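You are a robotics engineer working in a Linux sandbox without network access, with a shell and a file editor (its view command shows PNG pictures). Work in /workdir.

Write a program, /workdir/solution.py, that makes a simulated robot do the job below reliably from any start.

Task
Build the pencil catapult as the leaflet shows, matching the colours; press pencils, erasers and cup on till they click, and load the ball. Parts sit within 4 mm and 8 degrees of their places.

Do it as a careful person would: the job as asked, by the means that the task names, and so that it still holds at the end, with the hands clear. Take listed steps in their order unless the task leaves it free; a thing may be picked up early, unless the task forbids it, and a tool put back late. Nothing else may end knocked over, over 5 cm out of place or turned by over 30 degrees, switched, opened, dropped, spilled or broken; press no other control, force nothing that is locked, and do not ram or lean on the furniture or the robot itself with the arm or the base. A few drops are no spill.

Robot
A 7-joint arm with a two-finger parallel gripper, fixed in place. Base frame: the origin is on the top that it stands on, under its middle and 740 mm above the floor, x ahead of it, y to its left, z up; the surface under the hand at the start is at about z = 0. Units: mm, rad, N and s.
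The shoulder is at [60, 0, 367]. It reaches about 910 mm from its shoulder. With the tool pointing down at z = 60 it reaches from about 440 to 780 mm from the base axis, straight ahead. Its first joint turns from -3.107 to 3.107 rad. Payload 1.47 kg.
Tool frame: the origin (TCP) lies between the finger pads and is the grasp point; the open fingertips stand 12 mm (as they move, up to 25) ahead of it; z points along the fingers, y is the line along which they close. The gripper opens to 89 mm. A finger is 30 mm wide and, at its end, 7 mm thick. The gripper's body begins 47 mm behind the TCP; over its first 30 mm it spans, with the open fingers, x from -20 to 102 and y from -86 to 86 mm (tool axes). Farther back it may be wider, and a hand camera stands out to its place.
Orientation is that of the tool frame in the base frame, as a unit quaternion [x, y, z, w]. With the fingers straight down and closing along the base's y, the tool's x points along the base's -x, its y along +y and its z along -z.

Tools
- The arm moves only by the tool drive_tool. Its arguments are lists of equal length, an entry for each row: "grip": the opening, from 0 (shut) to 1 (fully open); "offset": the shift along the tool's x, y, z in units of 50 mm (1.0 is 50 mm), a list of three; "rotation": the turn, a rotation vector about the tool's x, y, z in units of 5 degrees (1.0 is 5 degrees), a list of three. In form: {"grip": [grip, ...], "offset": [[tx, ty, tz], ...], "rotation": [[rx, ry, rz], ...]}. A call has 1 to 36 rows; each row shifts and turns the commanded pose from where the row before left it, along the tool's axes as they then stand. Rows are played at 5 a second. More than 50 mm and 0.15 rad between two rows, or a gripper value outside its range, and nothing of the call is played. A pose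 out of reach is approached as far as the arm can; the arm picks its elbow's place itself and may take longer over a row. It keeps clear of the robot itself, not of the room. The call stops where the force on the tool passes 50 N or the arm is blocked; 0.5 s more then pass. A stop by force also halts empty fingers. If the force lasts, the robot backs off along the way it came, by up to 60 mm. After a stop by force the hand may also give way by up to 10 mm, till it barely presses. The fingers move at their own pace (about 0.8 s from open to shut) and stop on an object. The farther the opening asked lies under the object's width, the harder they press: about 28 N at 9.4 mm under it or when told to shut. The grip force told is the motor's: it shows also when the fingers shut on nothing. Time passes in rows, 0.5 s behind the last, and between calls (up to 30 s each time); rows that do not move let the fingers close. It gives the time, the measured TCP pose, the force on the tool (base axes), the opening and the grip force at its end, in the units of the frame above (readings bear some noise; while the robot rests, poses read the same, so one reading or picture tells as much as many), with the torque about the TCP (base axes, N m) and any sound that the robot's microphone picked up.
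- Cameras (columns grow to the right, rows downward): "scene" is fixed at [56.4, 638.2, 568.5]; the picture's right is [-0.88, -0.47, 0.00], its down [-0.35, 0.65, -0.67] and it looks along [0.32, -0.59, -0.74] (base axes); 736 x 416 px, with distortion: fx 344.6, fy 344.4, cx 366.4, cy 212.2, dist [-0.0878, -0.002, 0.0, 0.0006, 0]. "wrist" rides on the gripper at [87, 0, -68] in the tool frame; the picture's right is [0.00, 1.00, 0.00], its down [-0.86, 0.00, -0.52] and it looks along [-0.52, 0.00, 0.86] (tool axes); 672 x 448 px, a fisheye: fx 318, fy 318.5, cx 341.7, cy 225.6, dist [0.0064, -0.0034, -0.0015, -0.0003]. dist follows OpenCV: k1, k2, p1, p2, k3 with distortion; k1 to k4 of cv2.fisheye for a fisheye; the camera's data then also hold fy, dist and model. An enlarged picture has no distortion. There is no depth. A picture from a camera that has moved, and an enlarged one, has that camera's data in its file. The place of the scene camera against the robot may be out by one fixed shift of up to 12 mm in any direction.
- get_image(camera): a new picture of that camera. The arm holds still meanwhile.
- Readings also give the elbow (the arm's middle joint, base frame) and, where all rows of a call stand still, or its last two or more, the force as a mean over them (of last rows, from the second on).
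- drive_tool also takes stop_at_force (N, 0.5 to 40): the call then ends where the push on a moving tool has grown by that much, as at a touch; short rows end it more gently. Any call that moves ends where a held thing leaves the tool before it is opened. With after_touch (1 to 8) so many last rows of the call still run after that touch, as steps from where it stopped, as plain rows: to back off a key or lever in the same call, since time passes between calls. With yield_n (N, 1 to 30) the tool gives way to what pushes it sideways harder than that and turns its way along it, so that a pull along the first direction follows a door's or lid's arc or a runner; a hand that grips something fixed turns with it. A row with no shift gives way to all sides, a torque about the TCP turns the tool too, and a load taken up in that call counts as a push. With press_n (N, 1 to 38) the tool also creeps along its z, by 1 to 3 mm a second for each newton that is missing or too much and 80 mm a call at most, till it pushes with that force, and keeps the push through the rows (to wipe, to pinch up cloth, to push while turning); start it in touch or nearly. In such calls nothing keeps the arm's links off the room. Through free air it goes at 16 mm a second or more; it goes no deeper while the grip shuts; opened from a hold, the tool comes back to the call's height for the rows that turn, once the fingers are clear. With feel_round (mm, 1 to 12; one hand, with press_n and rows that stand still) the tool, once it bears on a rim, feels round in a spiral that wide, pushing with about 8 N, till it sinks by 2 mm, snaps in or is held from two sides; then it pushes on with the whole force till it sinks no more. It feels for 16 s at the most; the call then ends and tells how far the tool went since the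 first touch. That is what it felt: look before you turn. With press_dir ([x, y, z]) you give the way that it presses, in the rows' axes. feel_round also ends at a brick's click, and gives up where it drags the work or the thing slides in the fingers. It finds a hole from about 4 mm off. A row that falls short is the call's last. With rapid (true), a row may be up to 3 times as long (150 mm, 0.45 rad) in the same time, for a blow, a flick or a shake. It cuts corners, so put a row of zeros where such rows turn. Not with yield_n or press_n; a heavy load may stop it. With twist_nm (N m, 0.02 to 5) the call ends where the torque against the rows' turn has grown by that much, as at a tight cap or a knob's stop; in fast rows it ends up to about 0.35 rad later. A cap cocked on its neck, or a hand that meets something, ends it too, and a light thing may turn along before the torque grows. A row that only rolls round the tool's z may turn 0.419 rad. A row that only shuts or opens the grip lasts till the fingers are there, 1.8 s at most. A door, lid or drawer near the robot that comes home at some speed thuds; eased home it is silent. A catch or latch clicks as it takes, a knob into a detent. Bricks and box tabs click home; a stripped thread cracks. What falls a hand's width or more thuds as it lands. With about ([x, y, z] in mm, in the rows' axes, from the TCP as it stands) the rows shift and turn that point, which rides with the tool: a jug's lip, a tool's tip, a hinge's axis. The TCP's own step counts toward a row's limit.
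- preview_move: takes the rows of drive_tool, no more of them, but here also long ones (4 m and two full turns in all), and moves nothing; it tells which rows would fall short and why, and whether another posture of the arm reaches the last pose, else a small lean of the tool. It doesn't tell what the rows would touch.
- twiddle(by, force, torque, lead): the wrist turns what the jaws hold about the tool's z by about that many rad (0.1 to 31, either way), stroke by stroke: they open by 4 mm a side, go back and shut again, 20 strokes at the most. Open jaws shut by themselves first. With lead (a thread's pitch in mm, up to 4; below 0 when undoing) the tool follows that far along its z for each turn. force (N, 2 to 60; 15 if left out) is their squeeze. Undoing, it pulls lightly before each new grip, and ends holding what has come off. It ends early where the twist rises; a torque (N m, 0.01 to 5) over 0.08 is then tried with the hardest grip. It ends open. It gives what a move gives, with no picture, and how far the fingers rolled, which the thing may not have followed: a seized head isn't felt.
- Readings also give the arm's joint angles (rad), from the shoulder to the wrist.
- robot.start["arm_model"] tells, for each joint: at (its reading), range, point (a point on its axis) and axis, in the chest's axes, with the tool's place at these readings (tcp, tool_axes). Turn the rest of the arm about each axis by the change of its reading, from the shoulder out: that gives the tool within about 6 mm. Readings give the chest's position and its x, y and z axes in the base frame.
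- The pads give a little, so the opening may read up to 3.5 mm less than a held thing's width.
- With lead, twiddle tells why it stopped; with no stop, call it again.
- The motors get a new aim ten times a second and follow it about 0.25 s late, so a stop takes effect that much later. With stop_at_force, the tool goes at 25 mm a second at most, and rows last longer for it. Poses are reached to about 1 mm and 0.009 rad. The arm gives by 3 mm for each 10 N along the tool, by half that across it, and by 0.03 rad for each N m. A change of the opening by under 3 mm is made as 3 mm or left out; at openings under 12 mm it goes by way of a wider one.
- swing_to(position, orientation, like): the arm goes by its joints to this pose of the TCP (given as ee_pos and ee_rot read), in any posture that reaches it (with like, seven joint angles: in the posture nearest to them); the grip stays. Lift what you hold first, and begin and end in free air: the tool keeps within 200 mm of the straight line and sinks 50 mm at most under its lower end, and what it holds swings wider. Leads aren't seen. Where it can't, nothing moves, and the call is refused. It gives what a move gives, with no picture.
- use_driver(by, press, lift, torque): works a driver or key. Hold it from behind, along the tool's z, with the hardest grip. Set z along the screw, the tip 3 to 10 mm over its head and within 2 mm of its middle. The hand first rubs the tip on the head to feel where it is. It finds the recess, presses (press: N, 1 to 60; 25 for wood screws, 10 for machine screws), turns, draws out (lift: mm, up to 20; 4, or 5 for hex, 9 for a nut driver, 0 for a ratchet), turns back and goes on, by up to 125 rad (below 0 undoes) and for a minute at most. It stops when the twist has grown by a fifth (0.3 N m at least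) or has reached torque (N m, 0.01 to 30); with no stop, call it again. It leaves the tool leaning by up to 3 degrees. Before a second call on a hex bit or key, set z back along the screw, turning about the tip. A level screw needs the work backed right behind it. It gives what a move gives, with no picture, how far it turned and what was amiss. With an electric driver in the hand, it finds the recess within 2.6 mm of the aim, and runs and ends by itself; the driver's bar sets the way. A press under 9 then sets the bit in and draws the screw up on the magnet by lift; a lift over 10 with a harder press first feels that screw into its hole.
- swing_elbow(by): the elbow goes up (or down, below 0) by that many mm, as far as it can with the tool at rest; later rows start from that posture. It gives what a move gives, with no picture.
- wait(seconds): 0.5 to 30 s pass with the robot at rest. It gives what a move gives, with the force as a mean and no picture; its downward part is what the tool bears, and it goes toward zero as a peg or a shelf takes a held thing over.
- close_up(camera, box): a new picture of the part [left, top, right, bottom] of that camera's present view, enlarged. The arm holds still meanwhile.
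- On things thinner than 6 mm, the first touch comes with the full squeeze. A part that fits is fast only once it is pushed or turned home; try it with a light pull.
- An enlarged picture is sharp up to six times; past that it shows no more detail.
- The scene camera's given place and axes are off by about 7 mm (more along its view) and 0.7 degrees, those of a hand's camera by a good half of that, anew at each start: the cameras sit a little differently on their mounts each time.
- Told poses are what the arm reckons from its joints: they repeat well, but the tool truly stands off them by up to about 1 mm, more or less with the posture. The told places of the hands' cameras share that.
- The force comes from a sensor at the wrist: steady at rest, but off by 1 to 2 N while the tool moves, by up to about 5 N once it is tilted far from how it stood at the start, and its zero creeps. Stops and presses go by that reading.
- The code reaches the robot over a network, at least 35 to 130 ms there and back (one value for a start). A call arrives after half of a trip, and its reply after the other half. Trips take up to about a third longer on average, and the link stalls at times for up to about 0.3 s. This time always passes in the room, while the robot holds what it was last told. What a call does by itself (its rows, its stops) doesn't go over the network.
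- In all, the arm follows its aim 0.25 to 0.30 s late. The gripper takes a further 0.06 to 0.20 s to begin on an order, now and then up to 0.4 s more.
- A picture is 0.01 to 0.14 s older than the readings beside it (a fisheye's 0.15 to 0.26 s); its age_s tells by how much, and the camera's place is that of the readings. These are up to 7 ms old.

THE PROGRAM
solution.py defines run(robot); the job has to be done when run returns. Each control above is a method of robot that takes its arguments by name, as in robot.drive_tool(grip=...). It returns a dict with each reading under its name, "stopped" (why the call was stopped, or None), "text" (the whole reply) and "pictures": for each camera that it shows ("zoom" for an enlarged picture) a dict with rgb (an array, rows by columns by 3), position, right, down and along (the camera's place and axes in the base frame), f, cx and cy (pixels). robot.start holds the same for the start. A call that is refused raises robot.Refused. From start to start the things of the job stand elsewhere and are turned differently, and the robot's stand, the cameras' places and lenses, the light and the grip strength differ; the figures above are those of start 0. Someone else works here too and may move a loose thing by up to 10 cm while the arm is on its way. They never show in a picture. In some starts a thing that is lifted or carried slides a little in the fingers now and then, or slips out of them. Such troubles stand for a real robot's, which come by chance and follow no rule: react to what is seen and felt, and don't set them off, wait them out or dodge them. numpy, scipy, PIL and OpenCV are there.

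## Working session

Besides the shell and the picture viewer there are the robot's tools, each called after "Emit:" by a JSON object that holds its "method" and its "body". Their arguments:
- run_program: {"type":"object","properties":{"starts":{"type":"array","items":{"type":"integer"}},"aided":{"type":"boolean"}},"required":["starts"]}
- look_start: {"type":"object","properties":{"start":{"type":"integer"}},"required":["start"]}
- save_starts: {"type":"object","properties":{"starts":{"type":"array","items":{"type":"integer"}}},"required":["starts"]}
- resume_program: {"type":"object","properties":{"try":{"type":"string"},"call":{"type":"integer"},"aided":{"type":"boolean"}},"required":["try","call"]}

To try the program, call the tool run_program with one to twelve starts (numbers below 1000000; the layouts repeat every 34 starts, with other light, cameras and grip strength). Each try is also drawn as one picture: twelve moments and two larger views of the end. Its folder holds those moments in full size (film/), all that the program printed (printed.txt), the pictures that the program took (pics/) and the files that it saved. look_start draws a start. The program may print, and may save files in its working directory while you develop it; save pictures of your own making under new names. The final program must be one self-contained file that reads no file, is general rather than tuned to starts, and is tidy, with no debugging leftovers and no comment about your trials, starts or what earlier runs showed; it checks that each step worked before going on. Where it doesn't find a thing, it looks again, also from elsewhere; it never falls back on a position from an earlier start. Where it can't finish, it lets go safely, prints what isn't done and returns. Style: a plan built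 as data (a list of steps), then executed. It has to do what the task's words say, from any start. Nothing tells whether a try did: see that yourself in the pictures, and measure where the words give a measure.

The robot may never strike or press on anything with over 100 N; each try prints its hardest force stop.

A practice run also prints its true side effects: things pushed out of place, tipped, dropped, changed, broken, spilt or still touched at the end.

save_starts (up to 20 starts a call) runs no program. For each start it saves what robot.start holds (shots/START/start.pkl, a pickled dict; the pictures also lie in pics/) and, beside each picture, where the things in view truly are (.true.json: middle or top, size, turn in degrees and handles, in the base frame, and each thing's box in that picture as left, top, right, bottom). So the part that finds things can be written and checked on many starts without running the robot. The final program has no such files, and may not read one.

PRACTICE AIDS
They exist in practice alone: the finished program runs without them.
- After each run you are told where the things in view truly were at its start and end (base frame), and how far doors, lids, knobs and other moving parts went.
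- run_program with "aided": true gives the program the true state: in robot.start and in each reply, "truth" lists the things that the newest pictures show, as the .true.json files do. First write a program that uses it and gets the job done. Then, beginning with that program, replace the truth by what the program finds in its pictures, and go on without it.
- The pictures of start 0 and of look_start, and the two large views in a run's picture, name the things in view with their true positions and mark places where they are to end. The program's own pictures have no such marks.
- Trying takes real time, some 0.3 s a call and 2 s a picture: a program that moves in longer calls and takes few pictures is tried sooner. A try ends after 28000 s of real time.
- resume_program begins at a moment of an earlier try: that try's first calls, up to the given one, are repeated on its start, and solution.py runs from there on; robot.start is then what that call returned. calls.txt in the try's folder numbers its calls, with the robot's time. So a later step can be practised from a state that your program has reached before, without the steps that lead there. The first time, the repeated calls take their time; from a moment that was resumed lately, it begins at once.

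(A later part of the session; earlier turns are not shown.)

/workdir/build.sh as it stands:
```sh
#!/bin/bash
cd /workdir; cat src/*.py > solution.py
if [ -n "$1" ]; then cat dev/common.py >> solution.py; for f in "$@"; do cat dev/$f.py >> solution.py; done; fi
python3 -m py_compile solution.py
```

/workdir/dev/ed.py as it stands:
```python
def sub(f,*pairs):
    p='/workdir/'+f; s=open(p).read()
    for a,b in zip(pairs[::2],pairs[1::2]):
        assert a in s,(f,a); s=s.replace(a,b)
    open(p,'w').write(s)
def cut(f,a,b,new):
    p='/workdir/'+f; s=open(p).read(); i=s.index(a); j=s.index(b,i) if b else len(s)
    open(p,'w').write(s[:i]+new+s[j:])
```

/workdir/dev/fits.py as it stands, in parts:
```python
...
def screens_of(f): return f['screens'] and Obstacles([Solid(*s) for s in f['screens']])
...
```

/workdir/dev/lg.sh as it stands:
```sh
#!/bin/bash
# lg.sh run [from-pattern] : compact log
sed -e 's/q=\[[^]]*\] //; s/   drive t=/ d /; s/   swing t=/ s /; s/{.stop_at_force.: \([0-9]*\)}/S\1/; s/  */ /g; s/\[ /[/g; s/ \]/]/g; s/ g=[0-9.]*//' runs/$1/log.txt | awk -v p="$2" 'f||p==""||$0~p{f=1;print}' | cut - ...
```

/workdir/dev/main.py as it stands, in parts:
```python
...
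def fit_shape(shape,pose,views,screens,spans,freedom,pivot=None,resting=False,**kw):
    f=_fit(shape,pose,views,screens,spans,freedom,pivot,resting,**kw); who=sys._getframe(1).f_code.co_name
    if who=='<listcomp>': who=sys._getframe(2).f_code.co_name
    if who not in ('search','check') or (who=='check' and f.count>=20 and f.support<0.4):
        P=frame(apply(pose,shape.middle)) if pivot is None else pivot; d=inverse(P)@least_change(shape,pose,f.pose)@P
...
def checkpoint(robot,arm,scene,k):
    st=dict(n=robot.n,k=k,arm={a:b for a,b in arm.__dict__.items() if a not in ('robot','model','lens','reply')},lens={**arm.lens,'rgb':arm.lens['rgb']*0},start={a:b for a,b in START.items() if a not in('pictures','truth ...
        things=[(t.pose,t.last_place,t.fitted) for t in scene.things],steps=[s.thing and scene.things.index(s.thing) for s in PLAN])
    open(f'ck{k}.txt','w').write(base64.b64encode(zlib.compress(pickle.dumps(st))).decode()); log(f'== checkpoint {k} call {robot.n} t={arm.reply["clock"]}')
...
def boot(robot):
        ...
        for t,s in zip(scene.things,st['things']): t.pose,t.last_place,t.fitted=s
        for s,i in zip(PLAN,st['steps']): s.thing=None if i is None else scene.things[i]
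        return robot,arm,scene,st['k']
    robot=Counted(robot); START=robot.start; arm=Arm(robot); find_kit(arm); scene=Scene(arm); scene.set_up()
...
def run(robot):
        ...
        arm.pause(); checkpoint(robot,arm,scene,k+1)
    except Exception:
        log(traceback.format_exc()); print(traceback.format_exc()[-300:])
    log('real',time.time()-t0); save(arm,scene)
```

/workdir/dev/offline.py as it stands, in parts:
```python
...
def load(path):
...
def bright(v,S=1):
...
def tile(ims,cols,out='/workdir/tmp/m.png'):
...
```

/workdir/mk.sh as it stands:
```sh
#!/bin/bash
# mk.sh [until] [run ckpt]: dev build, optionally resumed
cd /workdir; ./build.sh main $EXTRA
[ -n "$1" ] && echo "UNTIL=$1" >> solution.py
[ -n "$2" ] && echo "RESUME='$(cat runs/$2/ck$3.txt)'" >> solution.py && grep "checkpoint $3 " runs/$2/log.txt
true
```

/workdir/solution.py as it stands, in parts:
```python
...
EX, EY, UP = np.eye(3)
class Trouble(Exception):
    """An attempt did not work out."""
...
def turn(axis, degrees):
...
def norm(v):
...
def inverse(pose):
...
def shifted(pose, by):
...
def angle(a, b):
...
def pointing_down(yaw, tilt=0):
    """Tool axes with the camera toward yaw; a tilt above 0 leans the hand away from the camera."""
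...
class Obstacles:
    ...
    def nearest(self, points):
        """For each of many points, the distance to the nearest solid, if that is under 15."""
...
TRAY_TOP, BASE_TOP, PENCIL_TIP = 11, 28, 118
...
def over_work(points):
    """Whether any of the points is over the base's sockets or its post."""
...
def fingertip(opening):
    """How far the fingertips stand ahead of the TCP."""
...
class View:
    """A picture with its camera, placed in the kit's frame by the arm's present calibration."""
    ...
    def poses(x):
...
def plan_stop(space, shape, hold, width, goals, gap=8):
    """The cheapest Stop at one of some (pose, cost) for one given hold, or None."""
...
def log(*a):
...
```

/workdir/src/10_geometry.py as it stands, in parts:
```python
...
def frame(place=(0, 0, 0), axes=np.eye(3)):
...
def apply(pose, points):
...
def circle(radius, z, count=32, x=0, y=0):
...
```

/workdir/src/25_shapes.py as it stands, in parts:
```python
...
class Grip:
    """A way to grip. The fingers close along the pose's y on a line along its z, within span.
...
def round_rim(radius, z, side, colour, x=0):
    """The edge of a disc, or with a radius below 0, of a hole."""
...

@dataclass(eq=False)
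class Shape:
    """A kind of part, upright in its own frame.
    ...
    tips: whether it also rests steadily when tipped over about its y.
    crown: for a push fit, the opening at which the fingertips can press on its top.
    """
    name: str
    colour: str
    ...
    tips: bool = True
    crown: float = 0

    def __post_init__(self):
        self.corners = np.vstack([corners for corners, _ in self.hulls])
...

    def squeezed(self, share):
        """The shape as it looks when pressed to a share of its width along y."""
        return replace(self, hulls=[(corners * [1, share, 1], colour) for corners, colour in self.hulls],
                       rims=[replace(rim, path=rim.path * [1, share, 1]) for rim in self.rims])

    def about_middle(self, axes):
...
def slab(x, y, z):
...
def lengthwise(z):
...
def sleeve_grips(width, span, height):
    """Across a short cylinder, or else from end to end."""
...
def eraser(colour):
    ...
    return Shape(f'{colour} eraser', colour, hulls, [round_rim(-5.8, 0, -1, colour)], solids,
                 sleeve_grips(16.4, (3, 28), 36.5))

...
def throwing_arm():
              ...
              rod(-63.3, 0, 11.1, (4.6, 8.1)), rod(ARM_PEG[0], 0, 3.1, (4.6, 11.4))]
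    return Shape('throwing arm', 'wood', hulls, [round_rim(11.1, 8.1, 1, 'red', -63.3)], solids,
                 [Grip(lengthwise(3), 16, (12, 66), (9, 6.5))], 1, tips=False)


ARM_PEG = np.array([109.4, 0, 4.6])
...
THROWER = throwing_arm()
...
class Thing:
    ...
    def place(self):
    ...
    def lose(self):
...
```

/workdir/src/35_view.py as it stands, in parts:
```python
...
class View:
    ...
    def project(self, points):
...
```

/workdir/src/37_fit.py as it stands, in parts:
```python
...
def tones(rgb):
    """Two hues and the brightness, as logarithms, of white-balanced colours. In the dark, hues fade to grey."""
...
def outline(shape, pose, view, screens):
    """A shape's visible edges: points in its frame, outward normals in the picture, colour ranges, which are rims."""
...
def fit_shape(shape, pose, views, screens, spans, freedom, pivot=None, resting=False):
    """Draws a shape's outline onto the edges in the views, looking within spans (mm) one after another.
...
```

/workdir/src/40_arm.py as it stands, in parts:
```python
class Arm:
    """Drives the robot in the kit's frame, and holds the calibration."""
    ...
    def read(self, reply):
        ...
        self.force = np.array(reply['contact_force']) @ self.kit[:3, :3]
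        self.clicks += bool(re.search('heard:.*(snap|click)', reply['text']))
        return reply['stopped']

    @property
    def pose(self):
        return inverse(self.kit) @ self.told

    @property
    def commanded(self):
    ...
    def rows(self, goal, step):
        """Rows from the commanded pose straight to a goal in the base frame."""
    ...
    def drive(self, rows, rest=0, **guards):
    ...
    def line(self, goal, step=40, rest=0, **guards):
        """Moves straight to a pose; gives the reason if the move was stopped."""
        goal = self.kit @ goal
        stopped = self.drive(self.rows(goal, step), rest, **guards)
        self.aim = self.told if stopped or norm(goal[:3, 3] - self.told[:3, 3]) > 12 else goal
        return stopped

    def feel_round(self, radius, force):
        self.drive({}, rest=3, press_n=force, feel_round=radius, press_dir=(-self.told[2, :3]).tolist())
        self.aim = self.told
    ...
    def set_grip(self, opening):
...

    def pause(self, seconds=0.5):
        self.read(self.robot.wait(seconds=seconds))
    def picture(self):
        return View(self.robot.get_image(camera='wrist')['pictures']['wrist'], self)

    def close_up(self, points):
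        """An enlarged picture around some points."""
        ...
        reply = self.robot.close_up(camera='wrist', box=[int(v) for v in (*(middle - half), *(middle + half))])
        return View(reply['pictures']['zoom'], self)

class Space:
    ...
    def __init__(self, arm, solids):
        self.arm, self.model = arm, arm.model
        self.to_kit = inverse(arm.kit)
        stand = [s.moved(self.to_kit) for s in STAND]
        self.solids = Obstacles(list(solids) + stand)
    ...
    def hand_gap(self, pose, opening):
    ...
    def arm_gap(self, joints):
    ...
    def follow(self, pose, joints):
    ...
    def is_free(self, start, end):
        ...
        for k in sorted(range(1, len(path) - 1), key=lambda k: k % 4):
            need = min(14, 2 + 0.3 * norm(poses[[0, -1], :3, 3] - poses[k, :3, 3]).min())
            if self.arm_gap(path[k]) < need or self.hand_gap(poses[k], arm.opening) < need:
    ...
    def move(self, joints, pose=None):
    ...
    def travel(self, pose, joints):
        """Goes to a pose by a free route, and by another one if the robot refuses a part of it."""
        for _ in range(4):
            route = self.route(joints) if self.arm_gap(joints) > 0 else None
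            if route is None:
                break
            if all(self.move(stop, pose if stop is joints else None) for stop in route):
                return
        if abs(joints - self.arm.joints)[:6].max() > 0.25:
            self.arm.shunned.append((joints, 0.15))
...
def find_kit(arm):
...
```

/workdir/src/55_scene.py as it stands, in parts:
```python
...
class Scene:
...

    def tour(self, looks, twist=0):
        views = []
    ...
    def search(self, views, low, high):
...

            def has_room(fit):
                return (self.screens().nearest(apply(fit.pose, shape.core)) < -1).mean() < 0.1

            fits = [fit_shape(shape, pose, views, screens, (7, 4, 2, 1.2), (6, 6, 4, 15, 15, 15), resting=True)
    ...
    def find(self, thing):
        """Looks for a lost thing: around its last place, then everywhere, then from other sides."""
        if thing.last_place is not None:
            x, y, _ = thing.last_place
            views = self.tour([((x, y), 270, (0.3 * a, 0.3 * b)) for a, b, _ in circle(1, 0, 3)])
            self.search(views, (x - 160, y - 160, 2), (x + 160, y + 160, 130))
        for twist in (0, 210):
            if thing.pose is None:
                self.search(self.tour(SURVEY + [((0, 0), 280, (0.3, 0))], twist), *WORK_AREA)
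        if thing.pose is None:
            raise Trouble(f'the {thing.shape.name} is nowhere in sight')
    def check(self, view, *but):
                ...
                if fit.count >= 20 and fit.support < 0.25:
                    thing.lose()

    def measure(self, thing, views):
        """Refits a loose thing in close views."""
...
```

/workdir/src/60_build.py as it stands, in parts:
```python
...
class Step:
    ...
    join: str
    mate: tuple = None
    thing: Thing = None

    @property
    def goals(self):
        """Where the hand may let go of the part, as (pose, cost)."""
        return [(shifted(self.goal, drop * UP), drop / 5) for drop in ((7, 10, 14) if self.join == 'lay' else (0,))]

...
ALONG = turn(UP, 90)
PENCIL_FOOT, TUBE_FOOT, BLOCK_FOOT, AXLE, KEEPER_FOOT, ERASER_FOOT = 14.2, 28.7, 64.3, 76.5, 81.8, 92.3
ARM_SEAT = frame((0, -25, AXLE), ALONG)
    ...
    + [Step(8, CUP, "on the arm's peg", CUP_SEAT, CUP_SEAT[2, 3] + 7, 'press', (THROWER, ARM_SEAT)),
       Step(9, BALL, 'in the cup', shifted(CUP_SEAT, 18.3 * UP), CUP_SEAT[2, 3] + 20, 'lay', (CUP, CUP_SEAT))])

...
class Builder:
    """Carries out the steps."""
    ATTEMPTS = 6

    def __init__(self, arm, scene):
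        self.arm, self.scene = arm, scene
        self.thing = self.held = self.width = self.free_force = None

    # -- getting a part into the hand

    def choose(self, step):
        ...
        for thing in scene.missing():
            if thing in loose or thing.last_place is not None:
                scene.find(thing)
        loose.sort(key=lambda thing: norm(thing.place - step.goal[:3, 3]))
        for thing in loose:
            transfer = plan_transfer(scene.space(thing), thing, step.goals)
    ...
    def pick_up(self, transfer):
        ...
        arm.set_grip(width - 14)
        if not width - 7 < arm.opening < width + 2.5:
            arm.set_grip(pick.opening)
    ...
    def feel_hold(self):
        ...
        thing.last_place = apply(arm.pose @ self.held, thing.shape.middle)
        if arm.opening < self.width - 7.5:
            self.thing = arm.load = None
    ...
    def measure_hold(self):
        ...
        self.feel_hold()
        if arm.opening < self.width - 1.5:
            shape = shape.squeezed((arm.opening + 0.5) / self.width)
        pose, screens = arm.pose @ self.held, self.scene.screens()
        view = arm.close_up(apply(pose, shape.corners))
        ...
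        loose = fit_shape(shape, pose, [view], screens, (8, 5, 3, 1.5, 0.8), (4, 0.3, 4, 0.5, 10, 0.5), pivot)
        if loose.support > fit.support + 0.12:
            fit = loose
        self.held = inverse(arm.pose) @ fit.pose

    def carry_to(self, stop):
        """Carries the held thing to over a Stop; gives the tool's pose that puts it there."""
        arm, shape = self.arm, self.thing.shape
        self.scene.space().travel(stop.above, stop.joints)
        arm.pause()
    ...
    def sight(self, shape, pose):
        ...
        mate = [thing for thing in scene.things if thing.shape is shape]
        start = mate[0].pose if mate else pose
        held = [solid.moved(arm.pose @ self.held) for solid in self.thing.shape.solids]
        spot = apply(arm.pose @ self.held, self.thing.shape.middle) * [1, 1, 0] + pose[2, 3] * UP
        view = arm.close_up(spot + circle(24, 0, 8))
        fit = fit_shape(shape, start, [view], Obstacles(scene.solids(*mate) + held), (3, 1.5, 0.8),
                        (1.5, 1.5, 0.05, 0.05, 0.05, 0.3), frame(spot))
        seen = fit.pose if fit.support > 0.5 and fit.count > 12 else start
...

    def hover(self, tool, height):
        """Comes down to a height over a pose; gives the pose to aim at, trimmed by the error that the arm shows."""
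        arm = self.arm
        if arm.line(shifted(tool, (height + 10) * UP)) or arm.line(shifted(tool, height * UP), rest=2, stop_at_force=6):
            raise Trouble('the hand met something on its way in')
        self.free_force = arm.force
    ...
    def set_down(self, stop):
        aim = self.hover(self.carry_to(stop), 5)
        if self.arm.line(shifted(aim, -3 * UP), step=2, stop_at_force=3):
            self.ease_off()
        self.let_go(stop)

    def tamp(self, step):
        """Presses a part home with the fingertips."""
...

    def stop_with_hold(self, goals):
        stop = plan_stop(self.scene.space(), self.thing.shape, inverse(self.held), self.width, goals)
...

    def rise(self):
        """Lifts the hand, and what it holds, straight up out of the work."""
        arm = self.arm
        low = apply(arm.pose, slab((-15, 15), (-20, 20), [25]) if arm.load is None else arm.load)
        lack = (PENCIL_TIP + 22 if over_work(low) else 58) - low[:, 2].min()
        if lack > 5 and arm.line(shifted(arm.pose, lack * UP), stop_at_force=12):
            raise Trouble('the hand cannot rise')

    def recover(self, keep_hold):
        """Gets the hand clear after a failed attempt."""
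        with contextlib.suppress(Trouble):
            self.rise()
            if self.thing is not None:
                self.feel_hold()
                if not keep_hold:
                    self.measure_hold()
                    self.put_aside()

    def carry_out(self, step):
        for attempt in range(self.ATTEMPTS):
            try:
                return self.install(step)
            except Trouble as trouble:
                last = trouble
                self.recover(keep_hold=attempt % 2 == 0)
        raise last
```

View /workdir/tmp/m.png

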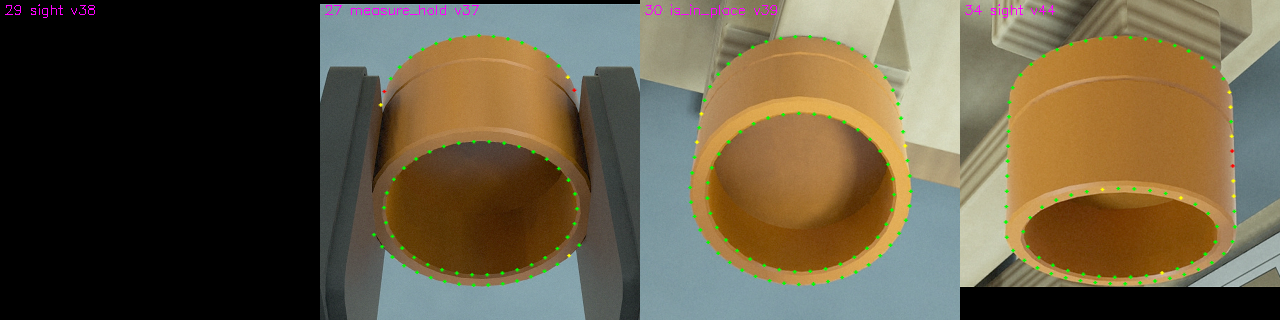

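```bash
cd /workdir; cat dev/offline.py | head -60; cat > tmp/a.py <<'E'
exec(open('/workdir/dev/fits.py').read().split("if __name__")[0])
arm,views,d=load('/workdir/runs/019_start1'); f=d['fits'][29]; v=views[38]; im=bright(v).copy()
for pose,col in ((f['pose'],(0,255,0)),(f['start'],(255,0,0))):
    p,*_=outline(THROWER,pose,v,screens_of(f))
    for x,y in v.project(apply(pose,p)): cv2.circle(im,(int(x),int(y)),2,col,-1)
    for x,y in v.project(apply(pose,circle(3.1,11.4,12,109.4))): cv2.circle(im,(int(x),int(y)),1,col,-1)
print(f['start'],f['pose'],v.eye)
tile([im],1)
E
python3 tmp/a.py
```

```text
import os,pickle,glob,sys
_d=os.getcwd(); os.chdir('/tmp')
for f in sorted(glob.glob('/workdir/src/*.py')): exec(compile(open(f).read(),f,'exec'))
os.chdir(_d)
np.set_printoptions(precision=2, suppress=True, linewidth=200)
class FakeRobot: pass
def load(path):
    d=pickle.load(open(path if path.endswith('.pkl') else path+'/rec.pkl','rb')); r=FakeRobot(); r.start=d['start']; arm=Arm(r)
    arm.kit=d['kit']; arm.camera_error=d['error']; arm.gains=d.get('gains',arm.gains); views=[]
    for v in d['views']:
        if v['picture']['rgb'].ndim<3: v['picture']['rgb']=cv2.imdecode(v['picture']['rgb'],1)
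        arm.told=v['tool']; arm.opening=v['opening']; w=View(v['picture'],arm,on_hand=v['on_hand']); w.raw=v['picture']; w.clock=v['clock']; views.append(w)
    return arm,views,d
def bright(v,S=1):
    im=(255*np.clip(v.raw['rgb'][:,:,::-1]/220.,0,1)**0.75).astype(np.uint8)
    return np.ascontiguousarray(cv2.resize(im,None,fx=S,fy=S,interpolation=cv2.INTER_CUBIC) if S!=1 else im)
def dots(im,uv,col,S=1,r=1):
    for u in np.atleast_2d(uv): cv2.circle(im,tuple(int(x) for x in np.clip((u*S+(S-1)/2)*16,-1e6,1e6)),int(r*16),col,-1,cv2.LINE_AA,4)
def tile(ims,cols,out='/workdir/tmp/m.png'):
    H=max(i.shape[0] for i in ims);W=max(i.shape[1] for i in ims); ims=[np.pad(i,((0,H-i.shape[0]),(0,W-i.shape[1]),(0,0))) for i in ims]
    while len(ims)%cols: ims.append(ims[0]*0)
    cv2.imwrite(out,np.vstack([np.hstack(ims[k:k+cols]) for k in range(0,len(ims),cols)]))

def overlay(v,shape,pose,screens=None,size=400,margin=None):
    pts,nor,*rng=outline(shape,pose,v,screens); im=bright(v)
    uv=v.project(apply(pose,pts)) if len(pts) else np.zeros((0,2))
    c=v.project(apply(pose,shape.corners)); mid=(c.min(0)+c.max(0))/2; half=min(np.ptp(c,axis=0).max()*0.62+(margin or 0),340)
    S=size/(2*half); M=np.array([[S,0,size/2-mid[0]*S],[0,S,size/2-mid[1]*S]])
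    im=cv2.warpAffine(im,M,(size,size),flags=cv2.INTER_CUBIC)
    if len(pts):
        sc=v.mm_per_pixel(apply(pose,shape.middle)); off,s=edge_scores(v,uv,nor,*rng,1/sc); good=(s*(abs(off*sc)<0.45+0.7*sc)).max(1)
        for p,n,g in zip(uv*S+M[:,2],nor,good):
            dots(im,p,(0,255,0) if g>0.35 else (0,255,255) if g>0.15 else (0,0,255),r=1.2)
    return im

def state(run,k):
    import base64,zlib
    st=pickle.loads(zlib.decompress(base64.b64decode(open(f'/workdir/runs/{run}/ck{k}.txt').read()))); r=FakeRobot(); r.start={**st['start'],'pictures':{'wrist':st['lens']}}
    arm=Arm(r); arm.__dict__.update(st['arm']); scene=Scene(arm)
    for t,s in zip(scene.things,st['things']): t.pose,t.last_place,t.fitted=s
    return arm,scene
[[ -0.    -1.     0.    -0.6 ]
 [  1.    -0.     0.01 -26.33]
 [ -0.01   0.     1.    75.74]
 [  0.     0.     0.     1.  ]] [[ -0.    -1.     0.     1.41]
 [  1.    -0.     0.01 -26.28]
 [ -0.01   0.     1.    75.74]
 [  0.     0.     0.     1.  ]] [ 21.97   2.37 235.13]
```

View /workdir/tmp/m.png

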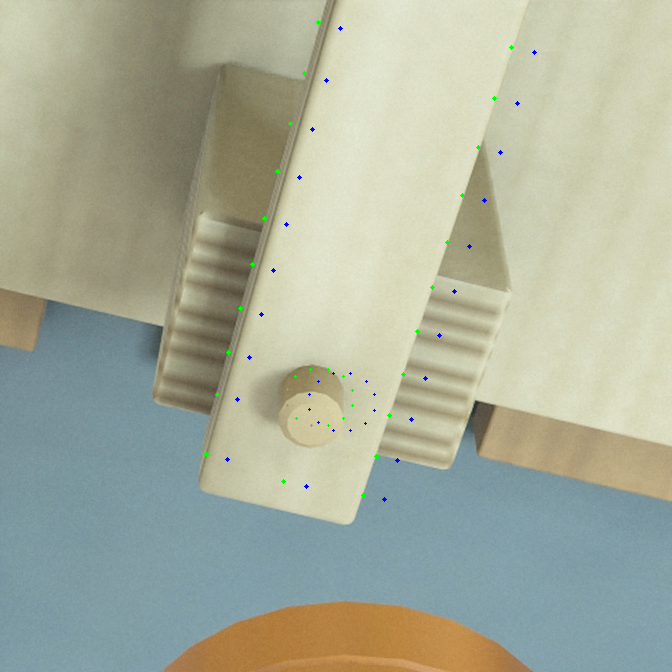

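```bash
cd /workdir; cat > tmp/a.py <<'E'
exec(open('/workdir/dev/fits.py').read().split("if __name__")[0])
arm,views,d=load('/workdir/runs/019_start1'); f=d['fits'][29]; v=views[38]; im=bright(v).copy()
T=replace(THROWER,rims=THROWER.rims+[round_rim(3.1,11.4,1,'cork',109.4)])
for sh,z,col in ((THROWER,77.5,(255,0,0)),(T,77.5,(0,255,0)),(T,76.5,None)):
    start=frame((0,-25,z),ALONG)
    fit=fit_shape(sh,start,[v],screens_of(f),(5,3,1.5,0.8),(2.5,2,0.05,0.05,0.05,0.3),f['pivot']); pose=fit.pose
    print(fit.support,fit.count,apply(pose,ARM_PEG))
    if col is None: continue
    p,*_=outline(sh,pose,v,screens_of(f))
    for x,y in v.project(apply(pose,p)): cv2.circle(im,(int(x),int(y)),2,col,-1)
print(tones(v.rgb[420,312]*arm.gains),tones(v.rgb[470,312]*arm.gains),tones(v.rgb[380,312]*arm.gains))
tile([im[200:560,120:540]],1)
E
python3 tmp/a.py
```

```text
0.6781001451809465 23 [ 1.57 84.81 82.1 ]
0.7111101084732033 31 [ 1.58 84.39 82.1 ]
0.7118705751165785 31 [ 1.44 84.91 81.1 ]
[ 0.05 -0.27  0.11] [ 0.01 -0.18  0.19] [ 0.14 -0.41 -0.39]
```

View /workdir/tmp/m.png

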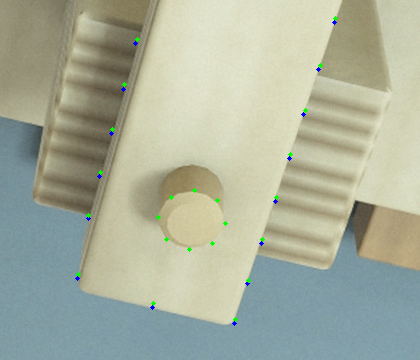

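```bash
cd /workdir; for r in 014 015 016; do dev/lg.sh ${r}_start1 | grep -v "^ s " | awk '/^## step 5/{f=1} /^## step 6/{f=0} f' | tail -12 | cut -c1-190; done; for r in 013 014 015 016 017; do grep -h "is_in_place" runs/${r}_start1/log.txt | sed 's/  */ /g' | cut -c1-150; done
```

```text
 d 547.8 n=1 [-116.3 25.1 50.] F=[-1. -1.3 0.1] op=16.0 
 d 549.3 n=1 S20 [-117.1 25.9 72.1] F=[-0.7 -1.1 -0.2] op=16.0 
 d 550.1 n=1 [-117. 25.2 86.1] F=[-0.9 -0.8 -0.2] op=16.0 
 fit#10 measure_hold throwing arm v[20] sup=0.89/0.89 n=127 d=[-0.54 -0.26 0.25] [0.04 -0. -0.04] at [-1.44 -25.83 145.05]
 fit#11 measure_hold throwing arm v[20] sup=0.89/0.89 n=127 d=[-0.6 -0.25 0.4] [0.04 -0.06 -0.04] at [-1.44 -25.93 144.97]
 d 556.3 n=2 [0.8 20.7 124.3] F=[-0.8 -0.9 -0.2] op=16.0 
 d 557.7 n=3 S6 [0.8 20.9 113.7] F=[-0.6 -1. -0.1] op=16.0 
 d 559.3 n=1 S4 [0.2 20.8 99.4] F=[-0.4 -0.8 1.1] op=16.0 ['stopped in row 1: the fo']
 d 560.5 n=1 [0.2 20.7 99.4] F=[-0.5 -1.1 0.6] op=23.9 
 d 562.1 n=5 [-0.2 20.7 169.4] F=[-1. -1.3 0.] op=23.9 
 fit#12 inspect throwing arm v[21] sup=0.75/0.75 n=150 d=[-0.67 -1.32 -0.89] [-0.31 0.14 0.19] at [-0.6 -26.33 75.74]
== checkpoint 11 call 401 t=563.3
 fit#4 is_in_place blue eraser v[4] sup=0.98/0.98 n=46 d=[0.8 0.31 1.82] [ 0.14 -0.19 0. ] at [ 36.86 -52.65 91.62]
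```

```bash
cd /workdir; cat > tmp/e.py <<'E'
exec(open('/workdir/dev/ed.py').read())
sub('src/25_shapes.py',
"""    crown: for a push fit, the opening at which the fingertips can press on its top.
""","""    crown: for a push fit, the opening at which the fingertips can press on its top.
    soft: whether a grip flattens it.
""",
"""    crown: float = 0
""","""    crown: float = 0
    soft: bool = False
""",
'''    def squeezed(self, share):
        """The shape as it looks when pressed to a share of its width along y."""
        return replace(self, hulls=[(corners * [1, share, 1], colour) for corners, colour in self.hulls],
                       rims=[replace(rim, path=rim.path * [1, share, 1]) for rim in self.rims])
''','''    def squeezed(self, way, share):
        """The shape as it looks when pressed to a share of its width along a direction."""
        def press(points):
            return points - (1 - share) * np.outer((points - self.middle) @ way, way)

        return replace(self, hulls=[(press(corners), colour) for corners, colour in self.hulls],
                       rims=[replace(rim, path=press(rim.path)) for rim in self.rims])
''',
"sleeve_grips(16.4, (3, 28), 36.5))","sleeve_grips(16.4, (3, 28), 36.5), soft=True)",
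"""    return Shape('throwing arm', 'wood', hulls, [round_rim(11.1, 8.1, 1, 'red', -63.3)], solids,
                 [Grip(lengthwise(3), 16, (12, 66), (9, 6.5))], 1, tips=False)
""","""    rims = [round_rim(11.1, 8.1, 1, 'red', -63.3), round_rim(3.1, 11.4, 1, 'cork', ARM_PEG[0])]
    return Shape('throwing arm', 'wood', hulls, rims, solids, [Grip(lengthwise(3), 16, (12, 66), (9, 6.5))], 1, tips=False)
""")

sub('src/40_arm.py',
"""        self.clicks += bool(re.search('heard:.*(snap|click)', reply['text']))
        return reply['stopped']
""","""        self.hear(reply)
        return reply['stopped']

    def hear(self, reply):
        self.clicks += bool(re.search('heard:.*(snap|click)', reply['text']))
        return reply
""",
"""        stopped = self.drive(self.rows(goal, step), rest, **guards)
        self.aim = self.told if stopped or norm(goal[:3, 3] - self.told[:3, 3]) > 12 else goal
        return stopped
""","""        stopped = self.drive(self.rows(goal, step), rest, **guards)
        if norm(goal[:3, 3] - self.told[:3, 3]) > 5 + 0.6 * norm(self.force):
            stopped = stopped or 'the arm fell short'
        self.aim = self.told if stopped else goal
        return stopped
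""",
"""    def pause(self, seconds=0.5):""","""    @property
    def holding(self):
        return self.opening > self.grip + 3

    def pause(self, seconds=0.5):""",
"View(self.robot.get_image(camera='wrist')['pictures']['wrist'], self)","View(self.hear(self.robot.get_image(camera='wrist'))['pictures']['wrist'], self)",
"View(reply['pictures']['zoom'], self)","View(self.hear(reply)['pictures']['zoom'], self)",
"""        self.to_kit = inverse(arm.kit)
""","""        self.to_kit, self.margin = inverse(arm.kit), 14
""",
"need = min(14, 2 + 0.3 * norm(poses[[0, -1], :3, 3] - poses[k, :3, 3]).min())",
"need = self.margin * min(1, 0.14 + norm(poses[[0, -1], :3, 3] - poses[k, :3, 3]).min() / 47)",
'''        """Goes to a pose by a free route, and by another one if the robot refuses a part of it."""
        for _ in range(4):
            route = self.route(joints) if self.arm_gap(joints) > 0 else None
            if route is None:
                break
            if all(self.move(stop, pose if stop is joints else None) for stop in route):
                return
''','''        """Goes to a pose by a free route; by a narrower one if there is none, or the robot refuses a part of it."""
        for self.margin in (14, 14, 8, 8, 4):
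            route = self.route(joints) if self.arm_gap(joints) > 0 else None
            if route and all(self.move(stop, pose if stop is joints else None) for stop in route):
                return
''')

sub('src/55_scene.py',
"""            def has_room(fit):
                return (self.screens().nearest(apply(fit.pose, shape.core)) < -1).mean() < 0.1
""","""            def is_possible(fit):
                around = self.screens()
                return ((around.nearest(apply(fit.pose, shape.core)) < -1).mean() < 0.1
                        and around.nearest(apply(fit.pose, shape.skin)).min() < 5)
""","has_room(fit)","is_possible(fit)",
"""    def measure(self, thing, views):""","""    def inspect(self, thing):
        \"\"\"Refits a loose thing from two sides.\"\"\"
        corners, views = apply(thing.pose, thing.shape.corners), []
        for _ in range(2):
            self.look_closely(corners, [thing.place - view.eye for view in views])
            views.append(self.arm.close_up(corners))
        self.measure(thing, views)

    def measure(self, thing, views):""",
"""    def tour(self, looks, twist=0):""","""    def look_closely(self, points, sights):
        \"\"\"Brings the camera near some points, to look at them aslant and along none of the given sights.\"\"\"
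        self.space().look_at(points[::max(1, len(points) // 12)], 190, lambda _, sight: (
            abs(angle(sight, -UP) - 38) / 10 + sum(3 * np.exp(-(angle(sight, other) / 40) ** 2) for other in sights)))

    def tour(self, looks, twist=0):""")

sub('src/60_build.py',
"    mate: tuple = None\n    thing: Thing = None\n","    mate: tuple = None\n",
"@dataclass(eq=False)\nclass Step","@dataclass(frozen=True, eq=False)\nclass Step",
"((7, 10, 14) if","((4, 7, 11) if",
"64.3, 76.5, 81.8","64.3, 77.3, 81.8",
"shifted(CUP_SEAT, 18.3 * UP)","shifted(CUP_SEAT, 20.8 * UP)",
"""    ATTEMPTS = 6
""","""    ATTEMPTS = 8
""",
"""        self.thing = self.held = self.width = self.free_force = None
""","""        self.thing = self.held = self.width = self.free_force = None
        self.parts, self.clicks_before = {}, 0
""",
"""            if thing in loose or thing.last_place is not None:
                scene.find(thing)
        loose.sort(key=lambda thing: norm(thing.place - step.goal[:3, 3]))
""","""            if thing.last_place is not None or thing in loose and all(other.pose is None for other in loose):
                scene.find(thing)
        loose = sorted((thing for thing in loose if thing.pose is not None), key=lambda thing: norm(thing.place - step.goal[:3, 3]))
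        if not loose:
            raise Trouble(f'the {step.shape.name} is nowhere in sight')
""",
"""            thing.lose()
        raise Trouble(f'no hold serves""","""            scene.inspect(thing)
        raise Trouble(f'no hold serves""",
"if not width - 7 < arm.opening < width + 2.5:","if not arm.holding or arm.opening > width + 2.5:",
"if arm.opening < self.width - 7.5:","if not arm.holding:",
"""        if arm.opening < self.width - 1.5:
            shape = shape.squeezed((arm.opening + 0.5) / self.width)
""","""        if shape.soft:
            shape = shape.squeezed(self.held[1, :3], min(1, (arm.opening + 0.5) / self.width))
""",
"""        if loose.support > fit.support + 0.12:
            fit = loose
        self.held""","""        if loose.support > fit.support + 0.12:
            fit = loose
        for tilt in (-20, 20, -45, 45) if fit.support < 0.6 else ():
            start = pivot @ frame(axes=turn(EY, tilt)) @ inverse(pivot) @ pose
            turned_over = fit_shape(shape, start, [view], screens, (8, 5, 3, 1.5, 0.8), (6, 0.3, 6, 0.5, 12, 0.5), pivot)
            if turned_over.support > max(fit.support + 0.12, 0.6) and turned_over.count > 12:
                fit = turned_over
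        self.held""",
"""        start = mate[0].pose if mate else pose
""","""        start = mate[0].pose if mate and shape.round else pose
""",
"""(3, 1.5, 0.8),
                        (1.5, 1.5, 0.05, 0.05, 0.05, 0.3), frame(spot))""","""(4.5, 3, 1.5, 0.8),
                        (2, 2, 0.05, 0.05, 0.05, 0.3), frame(spot))""",
'''    def hover(self, tool, height):
        """Comes down to a height over a pose; gives the pose to aim at, trimmed by the error that the arm shows."""
        arm = self.arm
        if arm.line(shifted(tool, (height + 10) * UP)) or arm.line(shifted(tool, height * UP), rest=2, stop_at_force=6):
''','''    def hover(self, tool, height):
        """Comes down to a height over a pose; gives the pose to aim at, trimmed by the error that the arm shows."""
        arm = self.arm
        if arm.line(shifted(tool, (height + 10) * UP)) or arm.line(shifted(tool, height * UP), rest=2, stop_at_force=6):
''',
"""        aim = self.hover(self.carry_to(stop), 5)
        if self.arm.line(shifted(aim, -3 * UP), step=2, stop_at_force=3):
            self.ease_off()
        self.let_go(stop)
""","""        aim = self.hover(self.carry_to(stop), 9)
        if self.arm.line(shifted(aim, -3 * UP), step=2, stop_at_force=3):
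            self.ease_off()
        self.let_go(stop)
""")
cut('src/60_build.py',"    def tamp(self, step):","    def stop_with_hold(",'''    def tamp(self, thing):
        """Presses a part home with the fingertips."""
        arm, shape = self.arm, thing.shape
        top = shape.corners[:, 2].max() + fingertip(shape.crown)
        hold = frame((0, 0 if shape.crown else 2.5, top), pointing_down(0))
        stop = plan_stop(self.scene.space(thing), shape, hold, shape.crown, [(frame(thing.pose[:3, 3]), 0)], 0)
        if stop is None:
            raise Trouble(f'the fingertips cannot get at the {shape.name}')
        self.scene.space().travel(stop.above, stop.joints)
        arm.set_grip(shape.crown)
        arm.line(shifted(self.hover(stop.tool, 8), -12 * UP), stop_at_force=4)
        self.bear_down(38, stop.tool[2, 3] - 14, lambda: self.clicked)
        arm.line(stop.above, step=20, rest=1)

    # -- checking and trying again

    @property
    def clicked(self):
        return self.arm.clicks > self.clicks_before

    def height_over_seat(self, step, thing):
        """Looks for a part at its place, from up to three sides; gives how far it is short of home, or None."""
        arm, shape, sights, found = self.arm, step.shape, [], None
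        corners, screens = apply(step.goal, shape.corners), self.scene.screens(thing)
        for _ in range(3):
            if sights:
                self.scene.look_closely(corners, sights)
            view = arm.close_up(corners)
            sights.append(step.goal[:3, 3] - view.eye)
            for lift in (0, 8) if step.join == 'press' else (0,):
                fit = fit_shape(shape, shifted(step.goal, lift * UP), [view], screens, (4, 2, 1.2, 0.8), (1.2, 1.2, 3, 1, 1, 1))
                off = apply(fit.pose, shape.middle) - apply(step.goal, shape.middle)
                if fit.support > 0.5 and fit.count > 14 and norm(off[:2]) < 3.5 and -3 < off[2] < 16:
                    thing.pose, found = fit.pose, off[2]
                    if found < 3:
                        return found
        return found

    def install(self, step):
        """Fetches a part unless one is in the hand, joins it to the work, and lets go."""
        stop = self.fetch(step) if self.thing is None else self.stop_with_hold(step.goals)
        self.parts[step], tool = self.thing, self.carry_to(stop)
        if step.mate:
            tool = shifted(tool, self.sight(*step.mate))
        if self.scene.space().hand_gap(tool, self.width) < -0.5:
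            raise Trouble(f'the {step.shape.name} has slid too far in the fingers')
        self.clicks_before = self.arm.clicks
        getattr(self, step.join)(tool, step.mouth + 3 - apply(stop.part, step.shape.corners)[:, 2].min())
        self.let_go(stop)

    def secure(self, step):
        """Checks that a step's part is in its place, and presses it home if it has not clicked."""
        thing = self.parts[step]
        height = self.height_over_seat(step, thing)
        if height is not None and step.join == 'press' and not (self.clicked and height < 3):
            self.tamp(thing)
            height = self.height_over_seat(step, thing)
        if height is None or height > 3:
            thing.lose()
            del self.parts[step]
            raise Trouble(f'the {step.shape.name} is not in its place')
        thing.fitted = True

    def was_left_there(self, step):
        """Whether a step's part left the fingers over its place."""
        thing = self.parts.get(step)
        return thing not in (None, self.thing) and thing.place is not None and norm((thing.place - step.goal[:3, 3])[:2]) < 40

''')
cut('src/60_build.py',"    def rise(self):",None,'''    def rise(self):
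        """Lifts the hand, and what it holds, straight up out of the work; False if it is held back."""
        arm = self.arm
        low = apply(arm.pose, slab((-15, 15), (-20, 20), [25]) if arm.load is None else arm.load)
        lack = (PENCIL_TIP + 22 if over_work(low) else 58) - low[:, 2].min()
        return lack < 5 or not arm.line(shifted(arm.pose, lack * UP), stop_at_force=9)

    def release(self):
        """Opens the fingers where they are, and rises."""
        self.ease_off()
        if self.thing is not None:
            self.thing.last_place = apply(self.arm.pose @ self.held, self.thing.shape.middle)
            self.arm.set_grip(self.width + 8)
        self.thing = self.arm.load = None
        self.rise()

    def recover(self, keep_hold):
        """Gets the hand clear after a failed attempt."""
        with contextlib.suppress(Trouble):
            if self.thing is not None:
                self.feel_hold()
        if not self.rise():
            self.release()
        with contextlib.suppress(Trouble):
            if self.thing is not None and not keep_hold:
                self.measure_hold()
                self.put_aside()

    def carry_out(self, step):
        self.clicks_before = self.arm.clicks
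        for attempt in range(1, self.ATTEMPTS + 1):
            try:
                if not self.was_left_there(step):
                    self.install(step)
                return self.secure(step)
            except Trouble:
                self.recover(keep_hold=attempt % 2)
                if attempt == self.ATTEMPTS:
                    raise

    def withdraw(self):
        """Puts down what the hand may still hold, and moves it clear."""
        arm = self.arm
        self.recover(keep_hold=False)
        if self.thing is not None:
            arm.line(shifted(arm.pose, -250 * UP), stop_at_force=3)
            self.release()
        for height in (100, 50):
            clear = shifted(arm.pose, height * UP)
            if self.scene.space().follow(clear, arm.joints) is not None:
                arm.line(clear, stop_at_force=10)
                break


def run(robot):
    arm = Arm(robot)
    builder, left = Builder(arm, Scene(arm)), list(PLAN)
    try:
        find_kit(arm)
        builder.scene.set_up()
        while left:
            builder.carry_out(left[0])
            left.pop(0)
    except (Trouble, robot.Refused) as trouble:
        print(f'Stopped: {trouble}.')
    with contextlib.suppress(Trouble, robot.Refused):
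        builder.withdraw()
    print('Not done: ' + '; '.join(map(str, left)) if left else 'The catapult is built and loaded.')
''')
sub('src/55_scene.py',
"""        if thing.pose is None:
            raise Trouble(f'the {thing.shape.name} is nowhere in sight')
""","""        if thing.pose is None:
            thing.last_place = None
""",
"""        if thing.last_place is not None:
            x, y, _ = thing.last_place
""","""        if thing.pose is None and thing.last_place is not None:
            x, y, _ = thing.last_place
""")
sub('dev/main.py',
"steps=[s.thing and scene.things.index(s.thing) for s in PLAN])","steps=[])",
"        for s,i in zip(PLAN,st['steps']): s.thing=None if i is None else scene.things[i]\n","",
"""    except Exception:
        log(traceback.format_exc()); print(traceback.format_exc()[-300:])
""","""        if k==len(PLAN)-1: print('BUILT',arm.reply['clock'])
    except Exception:
        log(traceback.format_exc()); print(PLAN[k],traceback.format_exc()[-200:])
    try: b.withdraw()
    except Exception: log(traceback.format_exc()); print(traceback.format_exc()[-200:])
""",
"if who=='<listcomp>'","if who in ('<listcomp>','best','fit_loose')",
"    if who not in ('search','check')","    if who in ('best','fit_loose'): who=sys._getframe(3).f_code.co_name\n    if who not in ('search','check')")
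E
python3 tmp/e.py && ./mk.sh && grep -n "step.thing" solution.py; python3 -m pyflakes solution.py 2>&1 | head
```

```text
python3.13: No module named pyflakes
```

```bash
cd /workdir; cat > tmp/e.py <<'E'
exec(open('/workdir/dev/ed.py').read())
sub('src/60_build.py',"        self.parts[step], tool = self.thing, self.carry_to(stop)\n","        self.parts[step] = self.thing\n        tool = self.carry_to(stop)\n")
E
python3 tmp/e.py && ./mk.sh
```

```text
(no output)
```

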